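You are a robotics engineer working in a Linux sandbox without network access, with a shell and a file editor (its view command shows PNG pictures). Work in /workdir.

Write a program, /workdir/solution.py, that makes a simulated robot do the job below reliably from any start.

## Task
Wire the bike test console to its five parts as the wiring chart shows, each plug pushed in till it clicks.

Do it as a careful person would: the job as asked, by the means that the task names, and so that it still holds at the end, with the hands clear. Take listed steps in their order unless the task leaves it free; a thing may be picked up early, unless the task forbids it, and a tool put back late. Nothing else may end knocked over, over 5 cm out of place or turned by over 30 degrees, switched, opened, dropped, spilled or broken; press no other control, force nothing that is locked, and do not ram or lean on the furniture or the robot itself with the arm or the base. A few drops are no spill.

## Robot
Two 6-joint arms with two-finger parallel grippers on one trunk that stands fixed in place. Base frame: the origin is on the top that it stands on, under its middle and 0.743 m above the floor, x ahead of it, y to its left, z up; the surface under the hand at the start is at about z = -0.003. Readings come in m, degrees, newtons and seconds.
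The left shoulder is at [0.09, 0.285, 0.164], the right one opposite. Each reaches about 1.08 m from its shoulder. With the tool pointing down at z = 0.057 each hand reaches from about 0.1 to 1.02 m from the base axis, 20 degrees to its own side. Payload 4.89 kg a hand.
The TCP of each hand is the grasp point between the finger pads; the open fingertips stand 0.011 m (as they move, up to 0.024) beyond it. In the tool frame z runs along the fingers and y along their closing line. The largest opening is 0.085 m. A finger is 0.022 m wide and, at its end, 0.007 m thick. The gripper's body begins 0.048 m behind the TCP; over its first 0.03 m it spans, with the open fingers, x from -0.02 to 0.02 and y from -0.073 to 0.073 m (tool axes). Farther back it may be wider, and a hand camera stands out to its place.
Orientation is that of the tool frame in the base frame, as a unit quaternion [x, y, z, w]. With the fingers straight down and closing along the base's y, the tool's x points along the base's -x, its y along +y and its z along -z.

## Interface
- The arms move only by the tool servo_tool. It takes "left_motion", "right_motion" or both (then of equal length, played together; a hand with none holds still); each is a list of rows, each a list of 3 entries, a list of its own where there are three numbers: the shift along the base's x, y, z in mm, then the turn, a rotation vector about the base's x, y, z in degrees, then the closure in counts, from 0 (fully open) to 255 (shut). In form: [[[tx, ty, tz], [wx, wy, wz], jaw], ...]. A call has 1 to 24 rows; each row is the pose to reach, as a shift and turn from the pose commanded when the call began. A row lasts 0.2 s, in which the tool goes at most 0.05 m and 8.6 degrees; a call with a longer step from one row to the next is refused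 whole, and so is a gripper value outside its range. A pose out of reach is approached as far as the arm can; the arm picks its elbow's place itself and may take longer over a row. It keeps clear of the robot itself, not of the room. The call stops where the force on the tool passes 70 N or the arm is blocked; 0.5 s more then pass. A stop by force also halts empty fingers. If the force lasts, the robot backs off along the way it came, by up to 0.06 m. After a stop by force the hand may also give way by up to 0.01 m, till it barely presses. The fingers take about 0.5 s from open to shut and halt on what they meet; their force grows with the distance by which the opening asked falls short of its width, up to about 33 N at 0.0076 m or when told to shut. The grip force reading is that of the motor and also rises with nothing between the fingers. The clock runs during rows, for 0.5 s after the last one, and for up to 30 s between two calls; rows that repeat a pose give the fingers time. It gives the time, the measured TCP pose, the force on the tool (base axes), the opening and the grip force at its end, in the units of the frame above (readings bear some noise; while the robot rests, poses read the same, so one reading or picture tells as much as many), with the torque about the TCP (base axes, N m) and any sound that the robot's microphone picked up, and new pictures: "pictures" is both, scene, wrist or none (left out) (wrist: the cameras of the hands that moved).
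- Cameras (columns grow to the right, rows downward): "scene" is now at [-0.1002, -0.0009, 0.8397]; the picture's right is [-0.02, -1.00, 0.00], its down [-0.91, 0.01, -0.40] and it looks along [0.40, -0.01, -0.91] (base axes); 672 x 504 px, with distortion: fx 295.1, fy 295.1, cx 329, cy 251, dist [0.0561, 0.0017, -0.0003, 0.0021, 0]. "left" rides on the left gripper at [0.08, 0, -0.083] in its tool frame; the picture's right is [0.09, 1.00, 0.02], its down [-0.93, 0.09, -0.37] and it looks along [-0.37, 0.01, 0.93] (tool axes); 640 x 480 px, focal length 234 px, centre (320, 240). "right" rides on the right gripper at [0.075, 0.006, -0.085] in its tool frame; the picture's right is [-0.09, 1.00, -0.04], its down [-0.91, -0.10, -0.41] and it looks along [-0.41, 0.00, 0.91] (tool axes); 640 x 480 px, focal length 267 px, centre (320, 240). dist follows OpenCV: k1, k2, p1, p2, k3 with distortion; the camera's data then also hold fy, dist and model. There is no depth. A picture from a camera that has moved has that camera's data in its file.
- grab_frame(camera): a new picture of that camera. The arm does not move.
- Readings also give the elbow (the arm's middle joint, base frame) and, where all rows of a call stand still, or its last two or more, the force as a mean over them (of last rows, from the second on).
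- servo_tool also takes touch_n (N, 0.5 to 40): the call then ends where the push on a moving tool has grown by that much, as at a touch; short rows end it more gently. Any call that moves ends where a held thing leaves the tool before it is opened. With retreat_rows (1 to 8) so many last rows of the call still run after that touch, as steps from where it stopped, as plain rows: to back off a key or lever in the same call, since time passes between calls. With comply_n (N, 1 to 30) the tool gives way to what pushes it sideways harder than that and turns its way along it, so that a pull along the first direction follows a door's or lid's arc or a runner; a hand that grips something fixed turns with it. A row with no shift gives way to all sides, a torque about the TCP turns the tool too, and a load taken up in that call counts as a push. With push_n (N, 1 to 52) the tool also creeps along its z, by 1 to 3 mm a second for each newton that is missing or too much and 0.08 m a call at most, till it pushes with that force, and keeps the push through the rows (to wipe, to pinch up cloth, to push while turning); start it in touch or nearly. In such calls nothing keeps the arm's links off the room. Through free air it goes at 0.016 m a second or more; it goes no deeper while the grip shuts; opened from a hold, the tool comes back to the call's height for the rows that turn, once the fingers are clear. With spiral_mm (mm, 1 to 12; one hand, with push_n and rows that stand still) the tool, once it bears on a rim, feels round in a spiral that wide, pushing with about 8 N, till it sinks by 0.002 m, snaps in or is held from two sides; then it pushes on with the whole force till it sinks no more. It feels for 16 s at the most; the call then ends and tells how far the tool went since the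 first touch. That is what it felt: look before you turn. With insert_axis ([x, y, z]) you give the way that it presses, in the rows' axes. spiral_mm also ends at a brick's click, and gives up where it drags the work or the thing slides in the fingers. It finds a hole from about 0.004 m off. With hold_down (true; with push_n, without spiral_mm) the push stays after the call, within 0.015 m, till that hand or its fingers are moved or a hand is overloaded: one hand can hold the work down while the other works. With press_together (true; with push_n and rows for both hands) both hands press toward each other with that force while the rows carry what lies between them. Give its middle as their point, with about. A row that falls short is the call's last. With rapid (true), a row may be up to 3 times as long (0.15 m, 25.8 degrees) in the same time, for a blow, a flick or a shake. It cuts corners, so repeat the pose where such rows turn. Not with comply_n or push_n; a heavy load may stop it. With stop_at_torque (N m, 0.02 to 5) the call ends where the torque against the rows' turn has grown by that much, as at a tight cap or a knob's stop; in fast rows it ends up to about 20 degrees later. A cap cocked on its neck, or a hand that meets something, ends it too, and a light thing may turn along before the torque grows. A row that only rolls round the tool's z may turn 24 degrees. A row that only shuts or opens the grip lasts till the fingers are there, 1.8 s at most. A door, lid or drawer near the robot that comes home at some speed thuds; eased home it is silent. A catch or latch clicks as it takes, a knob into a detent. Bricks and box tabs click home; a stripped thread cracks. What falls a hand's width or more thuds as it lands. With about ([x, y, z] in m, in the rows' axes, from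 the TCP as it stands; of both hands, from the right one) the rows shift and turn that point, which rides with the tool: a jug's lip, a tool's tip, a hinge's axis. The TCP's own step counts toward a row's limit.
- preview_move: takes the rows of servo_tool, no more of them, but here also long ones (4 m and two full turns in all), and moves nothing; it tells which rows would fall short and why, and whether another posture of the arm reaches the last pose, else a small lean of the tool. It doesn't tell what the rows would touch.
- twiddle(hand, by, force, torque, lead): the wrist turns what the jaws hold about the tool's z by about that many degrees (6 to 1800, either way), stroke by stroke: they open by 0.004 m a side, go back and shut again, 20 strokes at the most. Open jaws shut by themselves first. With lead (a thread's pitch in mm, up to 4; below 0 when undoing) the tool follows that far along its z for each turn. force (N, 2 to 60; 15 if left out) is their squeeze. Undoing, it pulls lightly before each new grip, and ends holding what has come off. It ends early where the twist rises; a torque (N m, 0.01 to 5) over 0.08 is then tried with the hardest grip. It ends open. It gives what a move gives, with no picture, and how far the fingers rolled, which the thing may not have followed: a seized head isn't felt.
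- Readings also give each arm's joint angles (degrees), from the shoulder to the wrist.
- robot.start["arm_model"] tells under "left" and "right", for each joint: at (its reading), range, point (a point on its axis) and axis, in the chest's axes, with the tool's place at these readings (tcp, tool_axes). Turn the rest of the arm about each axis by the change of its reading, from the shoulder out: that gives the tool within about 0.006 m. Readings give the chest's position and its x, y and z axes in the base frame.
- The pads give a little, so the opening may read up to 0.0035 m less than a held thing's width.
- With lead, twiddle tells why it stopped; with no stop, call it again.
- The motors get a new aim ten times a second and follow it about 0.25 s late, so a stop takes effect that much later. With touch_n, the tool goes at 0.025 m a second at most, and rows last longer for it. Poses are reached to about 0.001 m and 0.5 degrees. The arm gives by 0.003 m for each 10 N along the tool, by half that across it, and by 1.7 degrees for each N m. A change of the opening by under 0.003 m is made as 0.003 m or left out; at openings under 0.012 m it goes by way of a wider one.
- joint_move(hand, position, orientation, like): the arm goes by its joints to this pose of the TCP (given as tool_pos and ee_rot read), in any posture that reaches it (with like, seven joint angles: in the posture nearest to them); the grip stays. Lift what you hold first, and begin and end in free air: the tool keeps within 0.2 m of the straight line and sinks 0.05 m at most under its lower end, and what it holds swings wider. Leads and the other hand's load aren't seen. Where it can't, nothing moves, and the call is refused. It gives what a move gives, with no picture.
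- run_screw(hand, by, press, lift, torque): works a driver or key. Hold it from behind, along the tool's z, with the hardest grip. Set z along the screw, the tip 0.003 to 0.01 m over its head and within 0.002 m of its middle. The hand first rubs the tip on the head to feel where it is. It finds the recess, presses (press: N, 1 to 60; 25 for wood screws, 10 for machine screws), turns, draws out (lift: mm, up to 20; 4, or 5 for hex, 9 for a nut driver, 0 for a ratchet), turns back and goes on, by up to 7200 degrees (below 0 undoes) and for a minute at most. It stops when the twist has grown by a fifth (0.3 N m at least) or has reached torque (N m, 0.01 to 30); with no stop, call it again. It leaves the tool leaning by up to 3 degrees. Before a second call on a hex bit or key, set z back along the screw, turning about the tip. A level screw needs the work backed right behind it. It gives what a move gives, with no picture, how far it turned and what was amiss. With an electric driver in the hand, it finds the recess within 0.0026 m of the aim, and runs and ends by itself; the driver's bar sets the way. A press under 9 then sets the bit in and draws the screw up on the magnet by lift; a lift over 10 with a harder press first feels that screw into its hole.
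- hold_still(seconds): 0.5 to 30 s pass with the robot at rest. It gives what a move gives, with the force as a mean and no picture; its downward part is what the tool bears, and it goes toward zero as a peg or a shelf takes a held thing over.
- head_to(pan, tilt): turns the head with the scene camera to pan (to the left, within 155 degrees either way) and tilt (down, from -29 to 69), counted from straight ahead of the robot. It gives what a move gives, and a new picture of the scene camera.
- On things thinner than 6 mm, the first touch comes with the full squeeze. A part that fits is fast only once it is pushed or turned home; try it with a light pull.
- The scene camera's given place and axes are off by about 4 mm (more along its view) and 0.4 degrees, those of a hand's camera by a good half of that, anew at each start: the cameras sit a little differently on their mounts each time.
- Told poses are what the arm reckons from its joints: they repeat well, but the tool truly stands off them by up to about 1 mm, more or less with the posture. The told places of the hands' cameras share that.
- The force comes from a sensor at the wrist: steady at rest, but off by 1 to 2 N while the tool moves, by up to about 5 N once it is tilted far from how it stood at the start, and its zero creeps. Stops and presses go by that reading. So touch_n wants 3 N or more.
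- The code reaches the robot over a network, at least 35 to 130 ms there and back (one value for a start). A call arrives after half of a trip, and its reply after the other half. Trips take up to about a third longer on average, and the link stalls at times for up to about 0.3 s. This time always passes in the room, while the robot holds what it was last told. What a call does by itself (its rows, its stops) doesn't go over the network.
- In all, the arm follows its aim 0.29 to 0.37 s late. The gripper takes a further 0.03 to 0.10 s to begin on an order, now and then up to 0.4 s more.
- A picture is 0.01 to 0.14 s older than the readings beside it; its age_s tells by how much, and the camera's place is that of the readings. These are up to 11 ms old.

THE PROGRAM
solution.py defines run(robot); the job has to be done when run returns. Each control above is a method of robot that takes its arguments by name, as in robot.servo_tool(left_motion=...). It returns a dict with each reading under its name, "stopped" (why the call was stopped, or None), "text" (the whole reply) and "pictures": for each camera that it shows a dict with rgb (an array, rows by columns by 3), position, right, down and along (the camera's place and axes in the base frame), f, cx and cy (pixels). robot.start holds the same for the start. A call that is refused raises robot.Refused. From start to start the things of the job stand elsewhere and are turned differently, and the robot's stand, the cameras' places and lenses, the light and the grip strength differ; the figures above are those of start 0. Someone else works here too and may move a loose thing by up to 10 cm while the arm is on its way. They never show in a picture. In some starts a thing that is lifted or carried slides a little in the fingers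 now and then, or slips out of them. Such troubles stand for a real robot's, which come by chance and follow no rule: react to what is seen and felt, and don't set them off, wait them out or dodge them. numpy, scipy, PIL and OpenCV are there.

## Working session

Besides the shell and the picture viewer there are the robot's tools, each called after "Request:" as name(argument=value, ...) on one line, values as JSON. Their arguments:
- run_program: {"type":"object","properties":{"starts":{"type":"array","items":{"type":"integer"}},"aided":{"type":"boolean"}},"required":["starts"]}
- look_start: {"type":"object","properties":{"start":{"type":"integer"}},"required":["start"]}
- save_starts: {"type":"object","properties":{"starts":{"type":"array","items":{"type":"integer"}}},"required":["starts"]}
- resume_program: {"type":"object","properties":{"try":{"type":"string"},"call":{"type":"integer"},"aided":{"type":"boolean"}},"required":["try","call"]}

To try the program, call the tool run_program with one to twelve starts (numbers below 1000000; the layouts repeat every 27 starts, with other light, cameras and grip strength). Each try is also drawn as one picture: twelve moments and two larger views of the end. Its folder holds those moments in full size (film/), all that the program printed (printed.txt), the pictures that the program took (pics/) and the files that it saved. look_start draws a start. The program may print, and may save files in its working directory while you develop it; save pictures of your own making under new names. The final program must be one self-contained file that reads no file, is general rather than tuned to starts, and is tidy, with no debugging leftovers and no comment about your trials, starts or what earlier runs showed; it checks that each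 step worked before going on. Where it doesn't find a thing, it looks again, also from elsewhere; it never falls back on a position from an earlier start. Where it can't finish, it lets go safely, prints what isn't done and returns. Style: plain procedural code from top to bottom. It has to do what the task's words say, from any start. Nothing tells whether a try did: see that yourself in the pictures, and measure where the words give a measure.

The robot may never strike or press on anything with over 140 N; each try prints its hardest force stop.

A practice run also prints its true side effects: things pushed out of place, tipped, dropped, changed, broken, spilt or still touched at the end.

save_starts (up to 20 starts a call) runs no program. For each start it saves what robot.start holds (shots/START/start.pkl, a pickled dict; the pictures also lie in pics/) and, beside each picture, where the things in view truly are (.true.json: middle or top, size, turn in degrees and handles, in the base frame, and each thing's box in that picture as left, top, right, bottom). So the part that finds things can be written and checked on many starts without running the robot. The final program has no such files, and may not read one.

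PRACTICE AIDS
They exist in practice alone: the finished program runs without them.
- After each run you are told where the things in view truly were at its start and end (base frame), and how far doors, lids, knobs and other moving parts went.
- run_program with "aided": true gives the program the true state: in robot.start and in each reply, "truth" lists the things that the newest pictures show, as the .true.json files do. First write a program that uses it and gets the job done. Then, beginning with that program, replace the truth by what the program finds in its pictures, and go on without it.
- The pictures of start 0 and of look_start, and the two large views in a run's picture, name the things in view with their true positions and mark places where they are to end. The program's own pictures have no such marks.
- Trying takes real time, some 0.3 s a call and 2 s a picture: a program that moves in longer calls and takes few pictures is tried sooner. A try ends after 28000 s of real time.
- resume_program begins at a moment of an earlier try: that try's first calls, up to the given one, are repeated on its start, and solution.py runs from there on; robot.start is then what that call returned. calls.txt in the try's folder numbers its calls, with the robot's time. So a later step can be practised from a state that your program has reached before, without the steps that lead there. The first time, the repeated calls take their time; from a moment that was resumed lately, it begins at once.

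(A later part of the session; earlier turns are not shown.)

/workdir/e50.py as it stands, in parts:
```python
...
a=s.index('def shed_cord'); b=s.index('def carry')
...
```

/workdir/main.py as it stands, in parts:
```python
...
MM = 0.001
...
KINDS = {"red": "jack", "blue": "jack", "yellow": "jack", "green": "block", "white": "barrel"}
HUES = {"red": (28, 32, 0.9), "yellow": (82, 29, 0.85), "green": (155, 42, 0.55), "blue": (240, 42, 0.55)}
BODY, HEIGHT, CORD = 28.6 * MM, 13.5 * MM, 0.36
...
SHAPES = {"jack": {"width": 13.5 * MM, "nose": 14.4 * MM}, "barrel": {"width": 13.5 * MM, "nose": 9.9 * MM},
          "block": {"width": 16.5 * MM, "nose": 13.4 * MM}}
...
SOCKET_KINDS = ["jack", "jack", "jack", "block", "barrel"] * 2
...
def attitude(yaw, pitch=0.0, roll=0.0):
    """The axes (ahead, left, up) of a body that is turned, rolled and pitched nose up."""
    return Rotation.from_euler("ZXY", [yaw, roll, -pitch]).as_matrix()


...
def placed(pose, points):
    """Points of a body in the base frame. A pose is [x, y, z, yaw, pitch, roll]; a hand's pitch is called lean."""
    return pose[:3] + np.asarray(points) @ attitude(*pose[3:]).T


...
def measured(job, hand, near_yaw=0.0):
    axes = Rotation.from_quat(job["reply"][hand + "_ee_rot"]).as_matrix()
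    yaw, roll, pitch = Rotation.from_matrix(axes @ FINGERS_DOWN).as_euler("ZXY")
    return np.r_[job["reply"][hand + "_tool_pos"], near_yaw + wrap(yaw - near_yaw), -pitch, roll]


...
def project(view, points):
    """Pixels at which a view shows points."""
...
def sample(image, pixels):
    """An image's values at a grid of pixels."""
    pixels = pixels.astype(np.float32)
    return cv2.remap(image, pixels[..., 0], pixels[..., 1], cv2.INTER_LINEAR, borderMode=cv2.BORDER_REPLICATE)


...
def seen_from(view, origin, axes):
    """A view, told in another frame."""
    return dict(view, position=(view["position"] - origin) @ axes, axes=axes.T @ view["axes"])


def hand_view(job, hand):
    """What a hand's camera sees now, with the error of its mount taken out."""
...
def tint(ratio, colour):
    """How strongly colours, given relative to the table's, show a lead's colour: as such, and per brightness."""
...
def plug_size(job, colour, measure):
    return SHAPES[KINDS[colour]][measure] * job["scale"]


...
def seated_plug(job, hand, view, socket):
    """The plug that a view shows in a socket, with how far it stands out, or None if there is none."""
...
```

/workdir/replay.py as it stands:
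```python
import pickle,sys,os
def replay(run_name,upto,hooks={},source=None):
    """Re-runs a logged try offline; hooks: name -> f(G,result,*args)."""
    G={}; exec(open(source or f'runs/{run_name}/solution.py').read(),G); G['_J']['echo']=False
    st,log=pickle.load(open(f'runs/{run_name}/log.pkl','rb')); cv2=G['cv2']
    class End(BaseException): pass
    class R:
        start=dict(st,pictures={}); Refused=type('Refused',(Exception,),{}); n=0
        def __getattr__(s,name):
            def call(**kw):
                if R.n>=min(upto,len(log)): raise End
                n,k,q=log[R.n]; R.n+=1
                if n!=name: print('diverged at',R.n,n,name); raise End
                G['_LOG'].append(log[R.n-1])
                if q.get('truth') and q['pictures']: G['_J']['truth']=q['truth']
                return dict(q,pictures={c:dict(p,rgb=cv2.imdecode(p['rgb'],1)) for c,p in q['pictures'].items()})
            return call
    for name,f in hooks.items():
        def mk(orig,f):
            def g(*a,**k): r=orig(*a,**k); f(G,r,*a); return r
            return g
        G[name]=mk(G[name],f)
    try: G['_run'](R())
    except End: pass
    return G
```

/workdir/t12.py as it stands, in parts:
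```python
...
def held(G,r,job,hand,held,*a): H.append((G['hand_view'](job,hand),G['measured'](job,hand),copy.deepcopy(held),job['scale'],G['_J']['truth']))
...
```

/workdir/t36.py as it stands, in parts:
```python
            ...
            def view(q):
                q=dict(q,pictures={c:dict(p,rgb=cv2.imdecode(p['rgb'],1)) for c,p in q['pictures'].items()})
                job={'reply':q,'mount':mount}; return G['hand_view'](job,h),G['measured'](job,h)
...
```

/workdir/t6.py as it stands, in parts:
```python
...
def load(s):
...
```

```bash
cd /workdir && cat parts/50_plan.py; for f in t34.py t35.py t36.py t37.py collect.py; do echo "## $f"; cat $f; done; ls -la view | head -30; nproc
```

```text
# ---------------------------------------------------------------- planning holds and ways

def clutter(job, ground, plug):
    """For each cell of a map, how high the things there stand, leaving out one plug."""
    points, heights = ground["points"], np.zeros(ground["seen"].shape)
    along, aside, _ = np.moveaxis(local(plug["pose"][:4], points), -1, 0)
    half = plug_size(job, plug["colour"], "width") / 2
    body = (along > -20 * MM) & (along < 24 * MM) & (np.abs(aside) < 3 * MM)
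    outline = np.zeros(ground["view"]["rgb"].shape[:2], np.uint8)
    for solid in plug_solids(KINDS[plug["colour"]], job["scale"]):
        corners = project(ground["view"], placed(plug["pose"], solid))
        cv2.fillConvexPoly(outline, cv2.convexHull(np.rint(corners).astype(np.int32)), 1)
    itself = sample(cv2.dilate(outline, np.ones((5, 5))), project(ground["view"], points)) > 0
    itself |= (along > -16 * MM) & (along < 32 * MM) & (np.abs(aside) < half + 1.5 * MM)
    for colour, cover in ground["cover"].items():
        level = np.full(heights.shape, LYING)
        for socket in job["seated"]:
            if job["colours"][socket] == colour:
                level[np.linalg.norm(points - on_rail(job, 0, job["places"][socket], 0)[:3], axis=2) < 0.19] = HANGING
        on_top = (cover > 0.5) & body & ((along < 12 * MM) | (colour != "white"))
        if colour != plug["colour"] and on_top.sum() > 12:
            level[np.hypot(along, aside) < 0.05], heights[on_top] = HANGING, HEIGHT
        heights = np.maximum(heights, level * ndimage.binary_opening((cover > 0.5) & ~itself, np.ones((2, 2))))
    for other in ground["plugs"]:
        if other is not plug:
            along, aside, _ = np.moveaxis(local(other["pose"], points), -1, 0)
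            width, nose = plug_size(job, other["colour"], "width"), plug_size(job, other["colour"], "nose")
            slim = 6 * MM if KINDS[other["colour"]] == "block" else 3 * MM
            heights[(along > -24 * MM) & (along < BODY / 2 + nose) &
                    (np.abs(aside) < np.where(np.abs(along) < BODY / 2, width / 2, slim))] = HEIGHT
    return heights


def without_cord(ground, heights, plug, steps):
    """The heights, leaving out so many steps of a plug's own cord."""
    line = np.zeros(heights.shape, np.uint8)
    cells = np.rint((plug["trail"][:steps, :3] - ground["corner"]) @ ground["axes"]).astype(np.int32)
    cv2.polylines(line, [cells], False, 1, 11)
    return heights * ((line == 0) | (ground["cover"][plug["colour"]] < 0.3))


def crowding(ground, heights, hold, margin):
    """How much stands in the way of a hold's open fingers. Cords give way, so they count far less than plugs."""
    high = heights > hold["tips"]
    along, aside, _ = np.abs(local(hold["at"], ground["points"][high])).T
    solid = heights[high] == HEIGHT
    thick = np.where(solid & (HEIGHT > hold["tips"] + BACKING_FROM), BACKING_THICK, PAD_THICK)
    room = np.maximum(along - PAD_HALF - 0.15 * hold["width"], aside - hold["gap"] / 2 - thick)
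    return np.where(solid, 30, 1)[room < margin].sum()


def body_hold(job, hand, plug, along=-3.5 * MM, tips=MM, play=6 * MM):
    """A hold of a plug by its sides: where, how wide it is there, the opening and the fingertips' height."""
    width = plug_size(job, plug["colour"], "width")
    at = placed(plug["pose"], [along, 0, 0])
    raised = at[2] - job["table"][hand] - HEIGHT * job["scale"] / 2
    return {"at": np.r_[at, plug["pose"][3], 0, 0], "width": width, "tips": max(tips, raised - 6 * MM), "step": 0,
            "gap": width + play + 4 * MM * abs(np.sin(2 * plug["pose"][5])), "raised": max(raised, 0), "roll": 0.0}


def cant(plug):
    """How far a plug with a flat nose lies rolled off its face; round noses go in any way up."""
    return plug["pose"][5] * (KINDS[plug["colour"]] == "block")


def plugging_hold(job, hand, ground, plug, bearable):
    """The hold in which a plug can be pushed home, or None if it is too crowded for the fingers."""
    heights = clutter(job, ground, plug)
    behind, left, _ = local(job["rail"], placed(plug["pose"], [BODY / 2, 0, 0]))
    level = -35 * DEG < plug["pose"][4] < 20 * DEG and abs(cant(plug)) < 35 * DEG
    if (behind > -18 * MM and abs(left) < 0.44) or not level:
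        return None
    holds = [body_hold(job, hand, plug, along * MM, tips * MM, play * MM)
             for tips, play in ((1, 11), (1, 6), (4.6, 6)) for along in (-3.5, -8)]
    hold = min(holds, key=lambda hold: crowding(ground, heights, hold, 0.5 * MM))
    return hold if crowding(ground, heights, hold, 0.5 * MM) <= bearable else None


def shifting_holds(job, hand, ground, plug, heights):
    """Holds on a plug or on its cord, each with a cost that grows as the room for the fingers shrinks."""
    holds = [dict(body_hold(job, hand, plug, along * MM, tips * MM), cost=(0.6 * abs(along) + tips) * MM)
             for along in (0, -6, 6, -12, 12, -17, 17) for tips in (1, 5.5)]
    trail, bare = plug["trail"], without_cord(ground, heights, plug, None)
    for i in range(4, min(len(trail) - 2, 40)):
        chord = trail[i - 2] - trail[i + 2]
        bend = max(0, abs(chord[3]) - 30 * DEG)
        at = np.r_[np.mean(trail[i - 2:i + 3], 0)[:3], np.arctan2(chord[1], chord[0]), 0, 0]
        holds.append({"at": at, "width": 3.5 * MM, "gap": 14 * MM, "tips": 0.5 * MM, "step": i, "raised": 0,
                      "cost": (12 + i) * MM + 0.1 * abs(cant(plug)) + 3 * holds[0]["raised"] + 0.05 * bend ** 2})
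    for hold in holds:
        hold["cost"] += 0.005 * crowding(ground, bare if hold["step"] else heights, hold, 1.5 * MM) ** 0.7
        hold["cost"] += 0.25 * (plug["pinned"] > 0 and hold["step"] < plug["pinned"] + 3)
    return holds


def place_costs(job, ground, taken, points, colour):
    """How ill places on a map suit a plug: for want of room, near the rail or the robot, or at its cord's end."""
    room = on_map(ground, ndimage.distance_transform_edt(ground["seen"] & ~taken) * ground["step"], points)
    cost = (10 * np.clip(0.034 - room, 0, None) + 8 * np.clip(local(job["rail"], points)[:, 0] + 0.07, 0, None)
            + 3 * np.clip(0.22 - points[:, 0], 0, None))
    for socket in job["seated"]:
        if job["colours"][socket] == colour:
            away = np.linalg.norm(points - on_rail(job, -0.04, job["places"][socket], 0)[:3], axis=1)
            cost += 3 * np.clip(away - CORD + 0.04, 0, None)
    return cost


def shifts(job, hand, ground, plug, least, goal):
    """Ways to lay a plug free, some way off and toward a goal if one is given: (cost, hold, where the hold ends).

    Held at or near its body the plug swings round a point of its cord; held farther back it is drawn along it."""
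    heights, pose, trail = clutter(job, ground, plug), np.r_[plug["pose"][:4], 0, 0], plug["trail"]
    others = without_cord(ground, heights, plug, 30)
    near_high = ndimage.distance_transform_edt(others < HANGING) * ground["step"]
    grid = ground["points"][::6, ::6].reshape(-1, 3)
    points = np.vstack([trail[:, :3], grid[np.linalg.norm(grid - pose[:3], axis=1) < 0.13]])
    way = np.linalg.norm((points - pose[:3])[:, :2], axis=1)
    costs = place_costs(job, ground, others > 0, points, plug["colour"]) + 0.7 * way + 5 * np.clip(least - way, 0, None)
    if goal is not None:
        costs += 1.5 * np.linalg.norm(points - goal, axis=1)
    pivot = trail[:25][-1, :3]
    spokes, spoke = (points - pivot) @ [1, 1j, 0], (pose[:3] - pivot) @ [1, 1j, 0]
    swings = np.clip(np.angle(spokes / spoke), -45 * DEG, 45 * DEG)
    steps, found = np.arange(len(points)), []
    for hold in shifting_holds(job, hand, ground, plug, heights):
        if hold["step"] < 8:
            arms = (hold["at"][:3] - pose[:3]) @ [1, 1j, 0] * np.exp(1j * swings)
            ends = np.c_[points + np.c_[arms.real, arms.imag, 0 * way], hold["at"][3] + swings]
            cost = costs + 0.5 * np.clip(abs(spoke) - np.abs(spokes), 0, None)
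        else:
            pulls = (steps * 5 * MM + 0.03)[:, None] * heading(hold["at"][3])[0]
            ends = np.c_[hold["at"][:3] - pulls, hold["at"][3] + 0 * way]
            cost = costs + (steps >= min(len(trail), 16 + plug["pinned"])) + 3 * np.clip(0.2 - ends[:, 0], 0, None)
        for start, end, width in ((hold["at"][:3], ends[:, :3], 12 * MM), (pose[:3], points, 7 * MM)):
            passing = on_map(ground, near_high, start + np.linspace(0.1, 1, 12)[:, None, None] * (end - start))
            cost = cost + 12 * np.clip(min(width, on_map(ground, near_high, [start])[0]) - passing.min(0), 0, None)
        for _ in range(3):
            best = cost.argmin()
            found.append((cost[best] + hold["cost"], hold, np.r_[ends[best], 0, 0]))
            cost[np.linalg.norm(points - points[best], axis=1) < 0.025] += 1
    return sorted(found, key=lambda shift: shift[0])


def grip_pose(job, hand, hold, lean, roll=0.0, turn=0.0):
    """The hand's pose for a hold; its lowest corner is as high over the table as the hold asks."""
    yaw = job["rail"][3] + wrap(hold["at"][3] + turn - job["rail"][3])
    ahead, left, up = attitude(yaw, lean, roll).T
    low = SHUT_TIP * up[2] + PAD_HALF * abs(ahead[2]) + (hold["gap"] / 2 + PAD_THICK) * abs(left[2])
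    rise = job["table"][hand] + hold["tips"] + low - hold["at"][2]
    return np.r_[hold["at"][:3] + up * rise / up[2], yaw, lean, roll]


def plugging_grip(job, hand, plug, hold, lean):
    """The hand's pose for a hold on a plug, at a lean to it. The fingers square up a small cant as they shut."""
    roll = cant(plug) - np.clip(cant(plug), -15 * DEG, 15 * DEG)
    return grip_pose(job, hand, hold, lean + plug["pose"][4], roll + hold["roll"])


def pose_with(point, place, yaw, lean, roll=0.0):
    """The pose that brings a point of the hand to a place."""
    return np.r_[place - attitude(yaw, lean, roll) @ point, yaw, lean, roll]


def carrying_way(job, hand, start, end):
    """A low way for a held plug from above one pose to above another, clear of the rig and in reach, or None."""
    for height in (0.088, 0.14):
        ends = [at_least(pose, job["table"][hand] + height) for pose in (start, end)]
        for lane in (0, 0.07, 0.1, 0.14):
            backs = [pose - np.r_[heading(job["rail"][3])[0], 0, 0, 0] * max(0, local(job["rail"], pose[:3])[0] + lane)
                     for pose in ends]
            way = [ends[0], *backs, ends[1]] if lane else ends
            if clear_of_rig(job, path_through(way[0], way[1:], 15 * MM), 20 * MM):
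                if in_reach(job, hand, way):
                    return way
                break
    return None


def plugging_way(job, hand, start, end, step):
    """The way to a socket. To draw a lead out from among the others, it goes past the rail's end first."""
    if not step["draw"]:
        return carrying_way(job, hand, start, end)
    side = np.sign(job["places"][step["socket"]])
    for behind, left, yaw in ((-0.13, 0.48, 50), (-0.08, 0.46, 40), (-0.13, 0.43, 50), (-0.08, 0.41, 30)):
        far = on_rail(job, behind, left * side, 0.088, yaw * side * DEG, start[4])
        out = carrying_way(job, hand, start, far)
        back = out and carrying_way(job, hand, far, end)
        if back:
            return out + back
    return None


def plugging_plan(job, hand, plug, hold, step):
    """The lean and roll at the socket with which a hand can both take a plug and push it home, or None."""
    rolls = (0,) if KINDS[plug["colour"]] == "block" else (0, 25, -25)
    for roll in np.array(rolls) * DEG:
        for lean in np.array([8, 15, 3]) * DEG:
            grip = plugging_grip(job, hand, plug, hold, lean)
            front = local(grip, placed(plug["pose"], [BODY * job["scale"] / 2, 0, 0]))
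            home = pose_with(front, job["sockets"][hand][step["socket"]], job["rail"][3], lean, roll)
            before = nudged(home, ahead=-32 * MM)
            if (clear_of_rig(job, [grip, home], hold["gap"]) and in_reach(job, hand, [nudged(grip, up=0.05), grip])
                    and in_reach(job, hand, [before, home]) and plugging_way(job, hand, grip, before, step)):
                return {"lean": lean, "roll": roll}
    return None


## t34.py
import pickle,glob,re,sys,numpy as np
for d in sorted(glob.glob(f'runs/{sys.argv[1]}*')):
    try: st,log=pickle.load(open(d+'/log.pkl','rb'))
    except Exception: continue
    prev=None
    for i,(n,k,q) in enumerate(log):
        if n=='servo_tool':
            m=re.search(r'out of reach[^\n]*',q['text'])
            h='left' if 'left_motion' in k else 'right'; o='left' if h=='right' else 'right'
            if m: print(d[5:],i+1,h[0],np.round(prev[h+'_tool_pos'],2),np.round(np.array(prev[h+'_tool_pos'])+np.array(k[h+'_motion'][-1][0])/1000,2),'other z',round(q[o+'_tool_pos'][2],2),m.group(0)[48:130])
            prev=q
## t35.py
from replay import *
import numpy as np,inspect,time,re
for run,hand in (('017_start34','right'),('017_start67','left'),('017_start34','left'),('015_start31','left')):
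    G0=replay(run,12); job=G0['_J']['job']
    G={}; src=open('main.py').read(); exec(src,G)
    code=src[src.index('def arm_joints'):src.index('def arm_room')].replace('def arm_joints','def ik').replace('return np.array(places[2::3])','return angles/DEG+model["at"]'); exec(code,G)
    def move(job,hand,poses,**k):
        path=G['path_through'](job['aim'][hand],poses,0.045); n=G['passable'](job,hand,path)
        if n: job['reply'][hand+'_joint angles']=G['ik'](job,hand,path[:n]); job['aim'][hand]=path[n-1]
        return n==len(path)
    G['move']=move; job['reply']=dict(job['reply']); G['park'](job,hand)
    a0=job['reply'][hand+'_joint angles']; r0=job['aim'][hand]; rng=np.random.default_rng(0); bad=0; rem=[]; t=time.time()
    for i in range(300):
        p=G['on_rail'](job,rng.uniform(-0.26,-0.06),rng.uniform(-0.4,0.4),0.16,0,-0.26)
        job['gap'][hand]=0.085
        G['fly'](job,hand,p); rem.append(np.linalg.norm((job['aim'][hand]-p)[:3]))
        q=p.copy(); q[2]=0.075; q[3]+=rng.uniform(-1.5,1.5); q[4]=rng.uniform(-.3,.3); job['gap'][hand]=0.02
        g=G['nudged'](q,up=-0.055)
        if G['clear_of_rig'](job,[g],0.02) and G['arm_room'](job,hand,G['path_through'](job['aim'][hand],[q],0.1)+[q,g])[-2:].min()>0:
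            if not G['fly'](job,hand,q): print(' hover fail',np.round(q*1000)[:2],np.round(job['aim'][hand]*1000)[:3])
            else: move(job,hand,[g]); move(job,hand,[G['at_least'](g,0.21)])
        if not G['park'](job,hand): bad+=1; print(' park fail',np.round(job['aim'][hand]*1000)[:3])
        job['reply'][hand+'_joint angles']=a0; job['aim'][hand]=r0
    print(run,hand,bad,np.round(np.sort(rem)[-8:]*1000),round((time.time()-t)/120,2))
## t36.py
import pickle,glob,re,sys,numpy as np,cv2
G={}; exec(open('main.py').read(),G)
num=lambda s:[float(x) for x in re.findall(r'-?\d+\.?\d*',s)]
D=[]
for d in sorted(sum([glob.glob(f'runs/{a}*') for a in sys.argv[2:]],[])):
    st,log=pickle.load(open(d+'/log.pkl','rb')); L=open(d+'/trace.txt').read().split('\n'); mount={}; rail={}; last=[]
    for i,l in enumerate(L):
        if '] mount' in l:
            n=int(num(l)[0]); h=list(log[n-1][2]['pictures'])[0]; v=num(l.split('mount')[1]); mount[h]=np.array(v[:6])*([.001]*3+[np.pi/180]*3)
        if '] sockets' in l:
            h=l.split()[3]; v=num(l.split(h)[1]); rail[h]=np.r_[np.array(v[:3])/1000,np.radians(v[3]),0,0]; scale=v[4]
        if 'NEXT' in l or 'REDO' in l: colour=l.split()[3]
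        if '  look ' in l: nl=int(num(l)[0])
        if ' held ' in l:
            n=int(num(l)[0]); q=log[n-1][2]
            if not q['pictures']: continue
            h=list(q['pictures'])[0]
            def view(q):
                q=dict(q,pictures={c:dict(p,rgb=cv2.imdecode(p['rgb'],1)) for c,p in q['pictures'].items()})
                job={'reply':q,'mount':mount}; return G['hand_view'](job,h),G['measured'](job,h)
            try: v,pose=view(q); v['table']=view(log[nl-1][2])[0]['table']
            except Exception as e: print(d,n,repr(e)); continue
            v['rgb']=v['rgb'].astype(np.uint8)
            D.append(dict(run=d[5:],n=n,colour=colour,view=v,pose=pose,rail=rail[h],scale=scale,next=L[i+1][:150]))
pickle.dump(D,open(sys.argv[1],'wb')); print(len(D))
## t37.py
import pickle,sys,numpy as np,cv2
exec(open('main.py').read())
D=pickle.load(open(sys.argv[1],'rb')); R=[]
for e in D:
    v=dict(e['view'],rgb=e['view']['rgb'].astype(np.float32)); pose,rail=e['pose'],e['rail']
    left=local(rail,placed(pose,[0,0,-0.017]))[1]
    sock=np.r_[placed(rail,[0,left,SOCKET_HEIGHT*e['scale']]),rail[3],0,pose[5]]
    nose=SHAPES[KINDS[e['colour']]]['nose']/MM
    pts=placed(sock,np.stack(np.meshgrid(np.arange(-16-nose,-7),np.arange(-8,8.1),[0]),-1)[:,:,0]*MM)
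    px=project(v,pts); ratio=(sample(v['rgb'],px)+4)/(v['table']+4)
    c={k:int((tint(ratio,k)[1]>0.6).sum()) for k in KINDS if k!=e['colour']}
    im=e['view']['rgb'][...,::-1].copy(); x,y=px.mean((0,1)).astype(int)
    im=cv2.resize(im[y-60:y+50,x-55:x+55],None,fx=2,fy=2,interpolation=cv2.INTER_CUBIC)
    cv2.polylines(im,[np.rint((px[[0,0,-1,-1],[0,-1,-1,0]]-[x-55,y-60])*2+0.5).astype(np.int32)],True,(255,0,255),1)
    im=im[::-1,::-1].copy(); k=max(c,key=c.get)
    cv2.putText(im,f"{e['run'][1:3]}s{e['run'][9:]} {e['n']} {k[0]}{c[k]}",(2,12),0,0.45,(0,255,255),1)
    R.append((max(c[k] for k in c if k!='white'),c.get('white',0),im))
print(sorted([r[0] for r in R])[-40:]); print(sorted([r[1] for r in R])[::-10])
ims=[r[2] for r in sorted(R,key=lambda r:-r[0])[:16]]+[r[2] for r in sorted(R,key=lambda r:-r[1])[:16]]
cv2.imwrite('view/a.png',np.vstack([np.hstack(ims[i:i+8]) for i in range(0,32,8)]))
## collect.py
import re

import cv2
import numpy as np
from scipy import ndimage
from scipy.optimize import least_squares
from scipy.spatial.transform import Rotation

MM = 0.001
DEG = np.pi / 180
UP = np.array([0.0, 0.0, 1.0])
HANDS = ("left", "right")
SIDE = {"left": 1, "right": -1}
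OTHER = {"left": "right", "right": "left"}
FINGERS_DOWN = np.diag([-1.0, 1.0, -1.0])


def heading(yaw):
    """The level unit vectors ahead and to the left for a yaw."""
    return np.array([np.cos(yaw), np.sin(yaw), 0.0]), np.array([-np.sin(yaw), np.cos(yaw), 0.0])


def attitude(yaw, pitch=0.0, roll=0.0):
    """The axes (ahead, left, up) of a body that is turned, rolled and pitched nose up."""
    return Rotation.from_euler("ZXY", [yaw, roll, -pitch]).as_matrix()


def wrap(angle):
    return (angle + np.pi) % (2 * np.pi) - np.pi


def tool_axes(pose):
    """A pose is [x, y, z, yaw, lean, roll]; with lean the fingers point ahead and down."""
    return attitude(*pose[3:]) @ FINGERS_DOWN


def pose_from(position, axes, near_yaw):
    yaw, roll, pitch = Rotation.from_matrix(axes @ FINGERS_DOWN).as_euler("ZXY")
    return np.r_[position, near_yaw + wrap(yaw - near_yaw), -pitch, roll]


def project(view, points):
    """Pixels at which a view shows points."""
    seen = (np.asarray(points) - view["position"]) @ view["axes"]
    depth = np.maximum(seen[..., 2], 1e-3)
    x, y = np.clip(seen[..., 0] / depth, -2, 2), np.clip(seen[..., 1] / depth, -2, 2)
    if view["dist"].any():
        k1, k2, p1, p2, k3 = view["dist"]
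        r2 = np.minimum(x * x + y * y, 3.0)
        bulge = 1 + r2 * (k1 + r2 * (k2 + r2 * k3))
        x, y = (x * bulge + 2 * p1 * x * y + p2 * (r2 + 2 * x * x),
                y * bulge + 2 * p2 * x * y + p1 * (r2 + 2 * y * y))
    return np.stack([x, y], -1) * view["focal"] + view["centre"]


def sample(image, pixels):
    """An image's values at a grid of pixels."""
    pixels = pixels.astype(np.float32)
    return cv2.remap(image, pixels[..., 0], pixels[..., 1], cv2.INTER_LINEAR, borderMode=cv2.BORDER_REPLICATE)


def make_view(picture):
    axes = np.array([picture["right"], picture["down"], picture["along"]], float).T
    return {"rgb": np.asarray(picture["rgb"], np.float32), "position": np.array(picture["position"], float),
            "axes": Rotation.from_matrix(axes).as_matrix(),
            "focal": np.array([picture["f"], picture.get("fy", picture["f"])], float),
            "centre": np.array([picture["cx"], picture["cy"]], float) - 0.5,
            "dist": np.array(picture.get("dist", np.zeros(5)), float)}
import pickle
def find_rail(p):
    step=0.004
    A,B=np.meshgrid(np.arange(0.25,0.7,step),np.arange(-0.75,0.75,step),indexing='ij')
    a,b=np.meshgrid(np.arange(-12,13)*step,np.arange(-125,126)*step,indexing='ij')
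    wood=(a>-0.010)&(a<0.002)&(abs(b)<0.42)
    gaps=(a>0)&(((b>0.115)&(b<0.17))|((b>0.265)&(b<0.295))|((b<-0.115)&(b>-0.155)))
    front=(a<-0.014)&(a>-0.03)&(abs(b)<0.42)
    ends=(a>-0.01)&(abs(b)>0.45)
    boxes=(a>0.01)&((abs(b)<0.1)|(np.min([abs(b-c) for c in (0.335,0.215,-0.195,-0.285,-0.38)],0)<0.028))
    best=(-9,)
    for yaw in np.radians(np.arange(-25,25.1,0.5)):
        n,l=heading(yaw)
        im=np.log(sample(p['rgb'],project(p,A[...,None]*n+B[...,None]*l+[0,0,0.0]))+8)
        w=im[...,0]-im[...,2]
        m=[cv2.filter2D(w,-1,(k/k.sum()).astype(np.float32)) for k in (wood,gaps,front,ends,boxes)]
        s=np.minimum(m[0]-m[2],m[0]-m[4])+np.minimum(m[1]-m[4],m[1]-m[3])
        i=np.unravel_index(s.argmax(),s.shape)
        if s[i]>best[0]: best=(s[i],yaw,A[i]*n+B[i]*l)
    return best
def meas(r,h,y=0): return pose_from(r[h+'_tool_pos'],Rotation.from_quat(r[h+'_ee_rot']).as_matrix(),y)
def run(robot):
    cmd={h:meas(robot.start,h) for h in HANDS}; log=[]
    def go(h,pose,jaw,tag=None):
        pose=np.array(pose,float); p0=cmd[h]; d=pose-p0
        n=int(max(1,np.ceil(np.linalg.norm(d[:3])/0.045),np.ceil(np.linalg.norm(d[3:])/(8*DEG))))
        rows=[[list(d[:3]*1000*(i+1)/n),list(Rotation.from_matrix(tool_axes(p0+d*(i+1)/n)@tool_axes(p0).T).as_rotvec(degrees=True)),jaw] for i in range(n)]
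        r=robot.servo_tool(**{h+'_motion':rows+rows[-1:]*(2 if tag else 0)},pictures='wrist' if tag else 'none')
        cmd[h]=pose; m=meas(r,h,pose[3])
        if np.linalg.norm(m[:3]-pose[:3])>0.003: cmd[h]=m; print('short',h,tag,r['stopped'])
        if tag: log.append((tag,h,r))
    go('left',[0.3,0.18,0.62,0,0,0],0); go('right',[0.3,-0.18,0.62,0,0,0],0)
    r=robot.head_to(pan=0,tilt=58); log.append(('scene','scene',r))
    s,yaw,c=find_rail(make_view(r['pictures']['scene'])); n,l=heading(yaw)
    for h in HANDS:
        k=SIDE[h]
        go(h,[*(c-0.17*n+0.1*k*l+0.08*UP),yaw,0,0],0,'open')
        go(h,[*(c-0.17*n+0.0*k*l+0.08*UP),yaw,0,0],170,'half')
        for b in (-0.12,0,0.12): go(h,[*(c-0.045*n+b*k*l+0.125*UP),yaw,15*DEG,0],255,'survey')
        go(h,[*(c-0.065*n+0.22*k*l+0.11*UP),yaw+20*k*DEG,0,0],255,'survey')
        for b in (0.25,0.1): go(h,[*(c-0.06*n+b*k*l+0.2*UP),yaw,0,0],0,'top')
        go(h,[0.3,0.18*k,0.62,0,0,0],0)
    pickle.dump((yaw,c,log),open('log.pkl','wb'))
total 1141396
drwxr-xr-x 2 agent agent      4096 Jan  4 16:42 .
drwxr-xr-x 9 agent agent      4096 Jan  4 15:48 ..
-rw-r--r-- 1 agent agent   2419409 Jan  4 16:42 a.png
-rw-r--r-- 1 agent agent    992868 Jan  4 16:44 b.png
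-rw-r--r-- 1 agent agent      1017 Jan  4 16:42 d35.txt
-rw-r--r-- 1 agent agent       839 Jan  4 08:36 ends21.txt
-rw-r--r-- 1 agent agent 157682066 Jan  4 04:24 fits12.pkl
-rw-r--r-- 1 agent agent 228685624 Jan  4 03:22 held9.pkl
-rw-r--r-- 1 agent agent  55402488 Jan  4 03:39 hover9.pkl
-rw-r--r-- 1 agent agent  92047466 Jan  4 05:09 inhand13.pkl
-rw-r--r-- 1 agent agent      2352 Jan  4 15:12 job_015_start36_397.pkl
-rw-r--r-- 1 agent agent      2214 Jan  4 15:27 job_015_start40_419.pkl
-rw-r--r-- 1 agent agent      2688 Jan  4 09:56 job_022_start101_634.pkl
-rw-r--r-- 1 agent agent      3256 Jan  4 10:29 job_022_start101_683.pkl
-rw-r--r-- 1 agent agent      3174 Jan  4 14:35 job_022_start101_750.pkl
-rw-r--r-- 1 agent agent  28372411 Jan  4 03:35 jobs7.pkl
-rw-r--r-- 1 agent agent       859 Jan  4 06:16 o0.txt
-rw-r--r-- 1 agent agent       896 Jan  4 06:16 o1.txt
-rw-r--r-- 1 agent agent  45280198 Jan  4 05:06 over13.pkl
-rw-r--r-- 1 agent agent 339410679 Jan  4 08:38 pre.pkl
-rw-r--r-- 1 agent agent 216098654 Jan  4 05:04 shifts13.pkl
-rw-r--r-- 1 agent agent   2329753 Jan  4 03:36 t14.png
2
```

```bash
cd /workdir && rm -f view/fits12.pkl view/held9.pkl view/hover9.pkl view/inhand13.pkl view/jobs7.pkl view/over13.pkl view/shifts13.pkl; df -h . | tail -1; free -g | head -2; cat > t38.py <<'EOF'
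# replays whole tries and keeps the job at each nose_clear / still_held and each seated_plug call
import sys,pickle,copy,numpy as np,os
from replay import replay
for run in sys.argv[1:]:
    D={'pre':[],'seat':[]}
    def small(job):
        return copy.deepcopy({k:v for k,v in job.items() if k not in('robot','overview','surveys','setbacks','pinched')})
    def pre(G,r,job,hand): D['pre'].append(dict(run=run,n=len(G['_LOG']),job=small(job),hand=hand,ok=r,seen=G['_J']['ih']))
    def seat(G,r,job,hand,view,socket):
        j=small(job); j.pop('reply')
        D['seat'].append(dict(run=run,n=len(G['_LOG']),job=j,hand=hand,view=dict(view,rgb=view['rgb'].astype(np.uint8)),socket=socket,out=r and r['out']))
    replay(run,9999,{'still_held':pre,'seated_plug':seat})
    pickle.dump(D,open(f'view/ds_{run}.pkl','wb')); print(run,len(D['pre']),len(D['seat']),flush=True)
EOF
export OMP_NUM_THREADS=1 OPENBLAS_NUM_THREADS=1; (ls runs | grep -E '^(035|021|022)' | sort -r | xargs -n1 -P2 python3 t38.py)
```

```text
/dev/vda        252G  9.2G   72G  12% /
               total        used        free      shared  buff/cache   available
Mem:               3           0           3           0           0           3
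All ten plugs clicked and are seen in their sockets.
035_start156 11 10
All ten plugs clicked and are seen in their sockets.
035_start155 11 20
All ten plugs clicked and are seen in their sockets.
035_start148 10 22
All ten plugs clicked and are seen in their sockets.
035_start147 10 10
All ten plugs clicked and are seen in their sockets.
035_start144 10 10
All ten plugs clicked and are seen in their sockets.
035_start142 10 10
All ten plugs clicked and are seen in their sockets.
035_start141 11 20
All ten plugs clicked and are seen in their sockets.
035_start139 10 10
All ten plugs clicked and are seen in their sockets.
035_start138 10 10
All ten plugs clicked and are seen in their sockets.
035_start137 10 10
All ten plugs clicked and are seen in their sockets.
035_start135 10 10
All ten plugs clicked and are seen in their sockets.
035_start136 11 18
All ten plugs clicked and are seen in their sockets.
022_start26 10 10
All ten plugs clicked and are seen in their sockets.
022_start98 10 10
All ten plugs clicked and are seen in their sockets.
022_start24 10 10
All ten plugs clicked and are seen in their sockets.
022_start25 10 10
All ten plugs clicked and are seen in their sockets.
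022_start117 10 10
All ten plugs clicked and are seen in their sockets.
022_start115 10 10
All ten plugs clicked and are seen in their sockets.
022_start110 10 10
All ten plugs clicked and are seen in their sockets.
022_start103 11 18
All ten plugs clicked and are seen in their sockets.
022_start102 11 10
Not done: the red lead is not home in the console.
022_start101 18 82Traceback (most recent call last):
  File "/workdir/t38.py", line 12, in <module>
    replay(run,9999,{'still_held':pre,'seated_plug':seat})
    ~~~~~~^^^^^^^^^^^^^^^^^^^^^^^^^^^^^^^^^^^^^^^^^^^^^^^^
  File "/workdir/replay.py", line 4, in replay
    G={}; exec(open(source or f'runs/{run_name}/solution.py').read(),G); G['_J']['echo']=False
                                                                         ~^^^^^^
KeyError: '_J'
Traceback (most recent call last):
  File "/workdir/t38.py", line 12, in <module>
    replay(run,9999,{'still_held':pre,'seated_plug':seat})
    ~~~~~~^^^^^^^^^^^^^^^^^^^^^^^^^^^^^^^^^^^^^^^^^^^^^^^^
  File "/workdir/replay.py", line 4, in replay
    G={}; exec(open(source or f'runs/{run_name}/solution.py').read(),G); G['_J']['echo']=False
                                                                         ~^^^^^^
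KeyError: '_J'
Traceback (most recent call last):
  File "/workdir/t38.py", line 12, in <module>
    replay(run,9999,{'still_held':pre,'seated_plug':seat})
    ~~~~~~^^^^^^^^^^^^^^^^^^^^^^^^^^^^^^^^^^^^^^^^^^^^^^^^
  File "/workdir/replay.py", line 4, in replay
    G={}; exec(open(source or f'runs/{run_name}/solution.py').read(),G); G['_J']['echo']=False
                                                                         ~^^^^^^
KeyError: '_J'
Traceback (most recent call last):
  File "/workdir/t38.py", line 12, in <module>
    replay(run,9999,{'still_held':pre,'seated_plug':seat})
    ~~~~~~^^^^^^^^^^^^^^^^^^^^^^^^^^^^^^^^^^^^^^^^^^^^^^^^
  File "/workdir/replay.py", line 4, in replay
    G={}; exec(open(source or f'runs/{run_name}/solution.py').read(),G); G['_J']['echo']=False
                                                                         ~^^^^^^
KeyError: '_J'
Traceback (most recent call last):
  File "/workdir/t38.py", line 12, in <module>
    replay(run,9999,{'still_held':pre,'seated_plug':seat})
    ~~~~~~^^^^^^^^^^^^^^^^^^^^^^^^^^^^^^^^^^^^^^^^^^^^^^^^
  File "/workdir/replay.py", line 4, in replay
    G={}; exec(open(source or f'runs/{run_name}/solution.py').read(),G); G['_J']['echo']=False
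                                                                         ~^^^^^^
KeyError: '_J'
Traceback (most recent call last):
  File "/workdir/t38.py", line 12, in <module>
    replay(run,9999,{'still_held':pre,'seated_plug':seat})
    ~~~~~~^^^^^^^^^^^^^^^^^^^^^^^^^^^^^^^^^^^^^^^^^^^^^^^^
  File "/workdir/replay.py", line 4, in replay
    G={}; exec(open(source or f'runs/{run_name}/solution.py').read(),G); G['_J']['echo']=False
                                                                         ~^^^^^^
KeyError: '_J'
Traceback (most recent call last):
  File "/workdir/t38.py", line 12, in <module>
    replay(run,9999,{'still_held':pre,'seated_plug':seat})
    ~~~~~~^^^^^^^^^^^^^^^^^^^^^^^^^^^^^^^^^^^^^^^^^^^^^^^^
  File "/workdir/replay.py", line 4, in replay
    G={}; exec(open(source or f'runs/{run_name}/solution.py').read(),G); G['_J']['echo']=False
                                                                         ~^^^^^^
KeyError: '_J'
Traceback (most recent call last):
  File "/workdir/t38.py", line 12, in <module>
    replay(run,9999,{'still_held':pre,'seated_plug':seat})
    ~~~~~~^^^^^^^^^^^^^^^^^^^^^^^^^^^^^^^^^^^^^^^^^^^^^^^^
  File "/workdir/replay.py", line 4, in replay
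    G={}; exec(open(source or f'runs/{run_name}/solution.py').read(),G); G['_J']['echo']=False
                                                                         ~^^^^^^
KeyError: '_J'
Traceback (most recent call last):
  File "/workdir/t38.py", line 12, in <module>
    replay(run,9999,{'still_held':pre,'seated_plug':seat})
    ~~~~~~^^^^^^^^^^^^^^^^^^^^^^^^^^^^^^^^^^^^^^^^^^^^^^^^
  File "/workdir/replay.py", line 4, in replay
    G={}; exec(open(source or f'runs/{run_name}/solution.py').read(),G); G['_J']['echo']=False
                                                                         ~^^^^^^
KeyError: '_J'
Traceback (most recent call last):
  File "/workdir/t38.py", line 12, in <module>
    replay(run,9999,{'still_held':pre,'seated_plug':seat})
    ~~~~~~^^^^^^^^^^^^^^^^^^^^^^^^^^^^^^^^^^^^^^^^^^^^^^^^
  File "/workdir/replay.py", line 4, in replay
    G={}; exec(open(source or f'runs/{run_name}/solution.py').read(),G); G['_J']['echo']=False
                                                                         ~^^^^^^
KeyError: '_J'
```

```bash
cd /workdir && cat > t39.py <<'EOF'
import pickle,sys,glob,numpy as np,cv2
exec(open('main.py').read())
_po=plug_outline
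def plug_outline(view,pose,solids):
    p,n=_po(view,pose,solids); k=p[:,0]<8*MM
    return p[k],n[k]
R=[]
for f in sorted(glob.glob('view/ds_*.pkl')):
    if '101' in f: continue
    for e in pickle.load(open(f,'rb'))['seat']:
        v=dict(e['view'],rgb=e['view']['rgb'].astype(np.float32)); job=e['job']; s=e['socket']
        p=seated_plug(job,e['hand'],v,s)
        if p is None: print('none',e['run'],e['n'],s); continue
        x,y=project(v,p['pose'][:3]).astype(int)
        im=cv2.resize(e['view']['rgb'][y-30:y+30,x-30:x+30,::-1][::-1,::-1],(200,200),interpolation=cv2.INTER_CUBIC)
        cv2.putText(im,f"{e['run'][9:]} {e['n']} {e['out']*1000:.1f} {p['out']*1000:.1f}",(2,12),0,0.45,(0,255,255),1)
        R.append((SOCKET_KINDS[s],e['out']*1000,p['out']*1000,im,e['run'],s))
ims=[]
for k in SHAPES:
    A=np.array([r[1:3] for r in R if r[0]==k]); print(k,len(A),A.mean(0).round(2),A.std(0).round(2),np.sort(A[:,1])[-10:].round(1),np.sort(A[:,1])[:4].round(1))
    ims+=[r[3] for r in sorted([r for r in R if r[0]==k],key=lambda r:-r[2])[:8]]
cv2.imwrite('view/a.png',np.vstack([np.hstack(ims[i:i+8]) for i in range(0,24,8)]))
EOF
python3 t39.py
```

```text
jack 152 [0.51 0.22] [0.33 0.39] [0.7 0.8 0.8 0.9 0.9 1.  1.  1.3 1.4 2.4] [-0.9 -0.6 -0.6 -0.5]
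barrel 54 [ 1.37 -0.06] [0.57 0.39] [0.3 0.3 0.4 0.4 0.4 0.5 0.6 0.7 0.7 0.8] [-0.9 -0.8 -0.8 -0.7]
block 52 [ 0.2  -0.03] [0.28 0.26] [0.2 0.2 0.2 0.2 0.3 0.3 0.4 0.4 0.5 0.6] [-0.7 -0.6 -0.5 -0.5]
```

View /workdir/view/a.png

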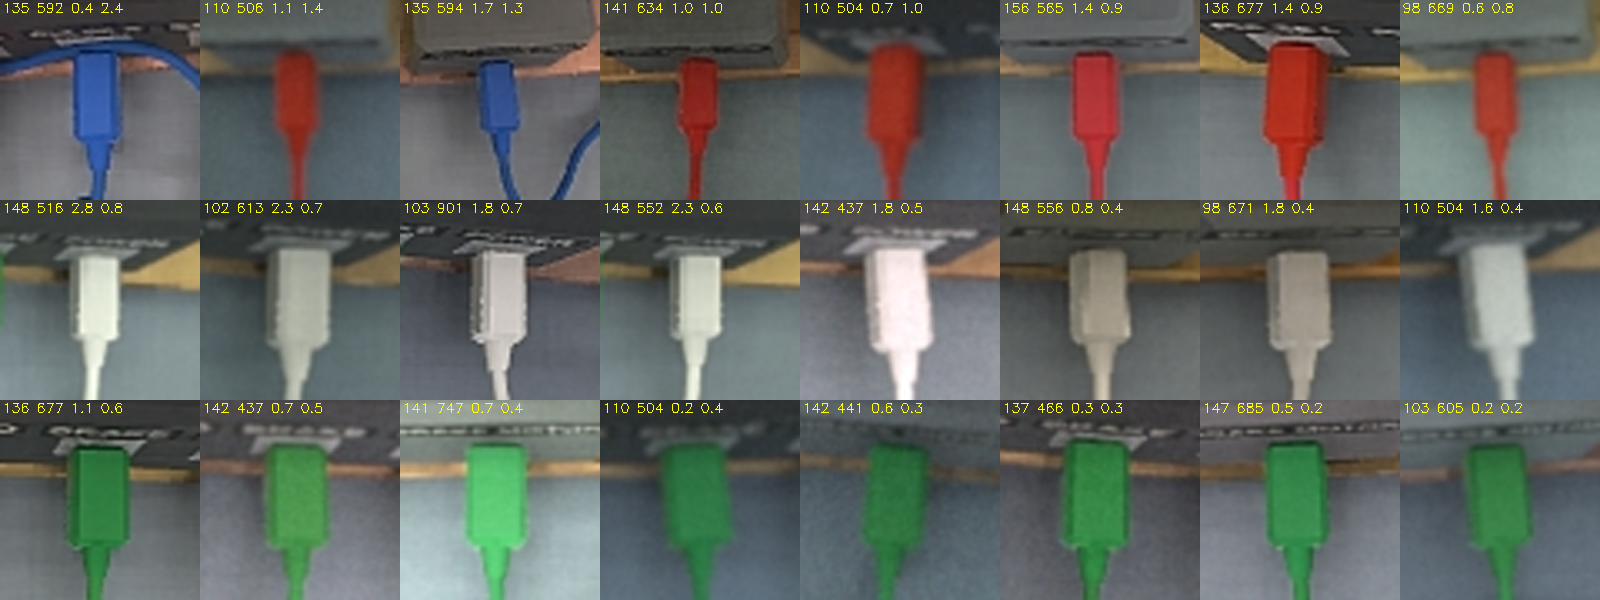

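```bash
cd /workdir && cat > t40.py <<'EOF'
import pickle,sys,glob,numpy as np,cv2
exec(open('main.py').read())
R=[]
HALF={'jack':4,'barrel':5,'block':9}
for f in sorted(glob.glob('view/ds_*.pkl')):
    for e in pickle.load(open(f,'rb'))['pre']:
        job,hand=e['job'],e['hand']; held=job['held']; col=held['colour']; seat=e['seen'][0]
        if not e['ok']: continue
        pose=measured(job,hand); axes=attitude(*pose[3:])@attitude(0,-held['lean'])
        v=seen_from(hand_view(job,hand),placed(pose,held['middle']),axes)
        nose=plug_size(job,col,'nose')/MM
        a,l=np.meshgrid(np.arange(10,nose+16),np.arange(-8,9))
        pts=placed(seat,np.stack([a+BODY/2/MM,l,0*l],-1)*MM)
        px=project(v,pts); ratio=(sample(v['rgb'],px)+4)/(held['table']+4)
        m=(np.abs(l)>=HALF[KINDS[col]])|(a>nose+(8 if col=='green' else 5))
        c=int(((tint(ratio,col)[1]>0.6)&m).sum())
        im=v['rgb'][...,::-1].astype(np.uint8); x,y=px.mean((0,1)).astype(int)
        im=cv2.resize(im[y-50:y+30,x-40:x+40],None,fx=2.5,fy=2.5,interpolation=cv2.INTER_CUBIC)
        for p in np.rint((px[m]-[x-40,y-50])*2.5+0.75).astype(int): im[np.clip(p[1],0,199),np.clip(p[0],0,199)]=(255,0,255)
        im=im[::-1,::-1].copy()
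        cv2.putText(im,f"{e['run'][9:]} {e['n']} {c}",(2,12),0,0.45,(0,255,255),1)
        R.append((col,c,im))
ims=[]
for k in KINDS:
    S=sorted([r for r in R if r[0]==k],key=lambda r:-r[1]); print(k,len(S),[r[1] for r in S[:14]]); ims+=[r[2] for r in S[:6]+S[-2:]]
cv2.imwrite('view/a.png',np.vstack([np.hstack(ims[i:i+8]) for i in range(0,40,8)]))
EOF
python3 t40.py
```

```text
red 52 [170, 20, 10, 9, 8, 8, 3, 3, 2, 1, 0, 0, 0, 0]
blue 47 [64, 3, 2, 2, 1, 0, 0, 0, 0, 0, 0, 0, 0, 0]
yellow 44 [5, 0, 0, 0, 0, 0, 0, 0, 0, 0, 0, 0, 0, 0]
green 45 [0, 0, 0, 0, 0, 0, 0, 0, 0, 0, 0, 0, 0, 0]
white 46 [0, 0, 0, 0, 0, 0, 0, 0, 0, 0, 0, 0, 0, 0]
```

View /workdir/view/a.png

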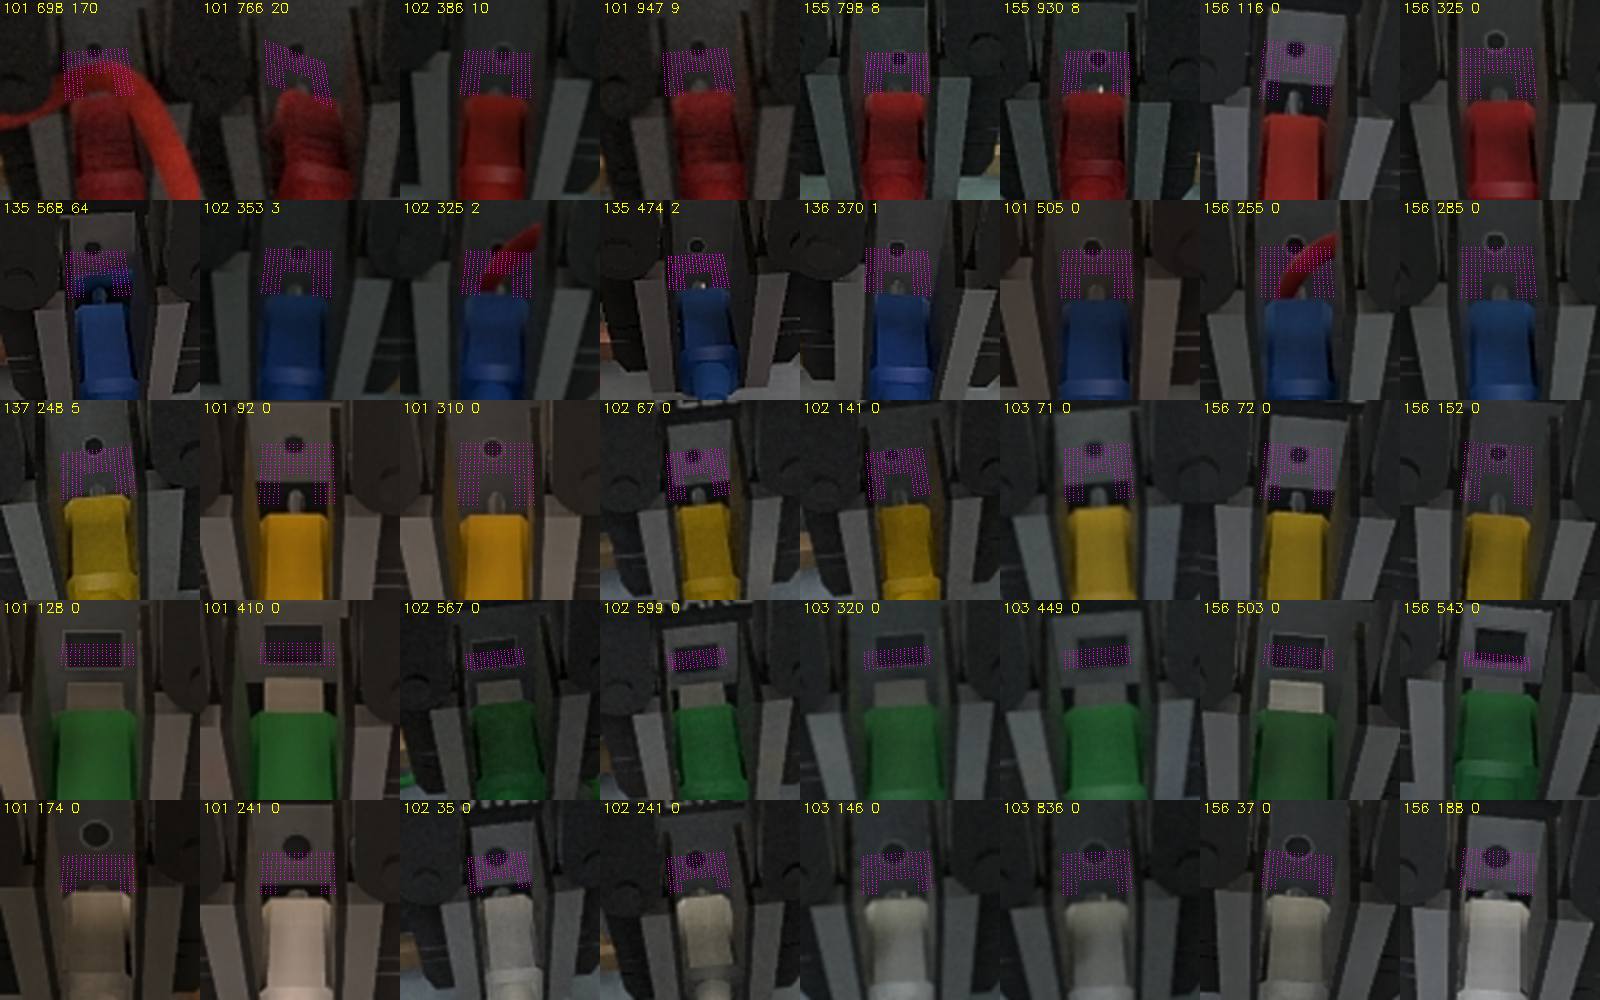

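```bash
cd /workdir && cat > t41.py <<'EOF'
import pickle,sys,glob,numpy as np,cv2
exec(open('main.py').read())
np.set_printoptions(precision=2,suppress=True,linewidth=200)
R=[];W=[];P=[]
for f in sorted(glob.glob('view/ds_*.pkl')):
    for e in pickle.load(open(f,'rb'))['pre']:
        job,hand=e['job'],e['hand']; held=job['held']; col=held['colour']
        if not e['ok']: continue
        view=hand_view(job,hand); S=job['sockets'][hand]; socket=np.linalg.norm(S-measured(job,hand)[:3],axis=1).argmin()
        ahead, left = np.meshgrid(np.arange(-16 - plug_size(job, col, "nose") / MM, -5), np.arange(-8, 9))
        strip = placed(np.r_[job["sockets"][hand][socket], job["rail"][3]], np.stack([ahead, left, 0 * left], -1) * MM)
        ratio = (sample(view["rgb"], project(view, strip)) + 4) / (held["table"] + 4)
        c=tint(ratio,col)[1]
        own=((c>0.6)&(np.minimum.accumulate(c,1)<0.3)&(abs(left)<5)).sum()
        oth=max((tint(ratio,k)[1]>0.6).sum() for k in (HUES if col=='green' else KINDS) if k!=col)
        R.append((col,int(own),int(oth),e['run'][9:],e['n']))
        if col=='white': W.append(np.r_[c[5:12,:3].mean(),ratio[5:12,:3].mean((0,1))])
        else: P.append(np.r_[np.sort(ratio[:,-8:].mean(2).ravel())[-12],np.sort((ratio[...,0]/ratio[...,2])[:,-8:].ravel())[-12]])
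for k in KINDS:
    print(k,[(r[1],*r[3:]) for r in sorted([r for r in R if r[0]==k],key=lambda r:-r[1])[:4]])
print([r for r in sorted(R,key=lambda r:-r[2])[:6]])
W=np.array(W); print(np.percentile(W,[5,25,50,75,95],axis=0)); print(np.percentile(W[:,1]/W[:,3],[5,25,50,75,95])); print(np.percentile(P,[50,75,95,99,100],axis=0))
EOF
python3 t41.py; grep -c FOULED runs/022_*/trace.txt | grep -v ':0'
```

```text
red [(0, '101', 57), (0, '101', 603), (0, '101', 698), (0, '101', 766)]
blue [(31, '135', 568), (0, '101', 505), (0, '101', 538), (0, '101', 566)]
yellow [(0, '101', 92), (0, '101', 310), (0, '102', 67), (0, '102', 141)]
green [(0, '101', 128), (0, '101', 410), (0, '102', 567), (0, '102', 599)]
white [(20, '137', 143), (15, '139', 145), (9, '102', 241), (8, '103', 146)]
[('blue', 0, 100, '156', 255), ('blue', 0, 83, '102', 325), ('blue', 0, 61, '101', 538), ('yellow', 0, 4, '144', 83), ('yellow', 0, 2, '135', 197), ('yellow', 0, 1, '135', 285)]
[[0.   0.66 0.58 0.47]
 [0.09 0.79 0.71 0.61]
 [0.34 0.88 0.8  0.69]
 [0.5  1.   0.9  0.8 ]
 [0.62 1.16 1.07 0.95]]
[1.21 1.24 1.29 1.35 1.42]
[[0.42 1.18]
 [0.51 1.24]
 [0.62 1.33]
 [0.73 5.62]
 [0.81 6.83]]
```

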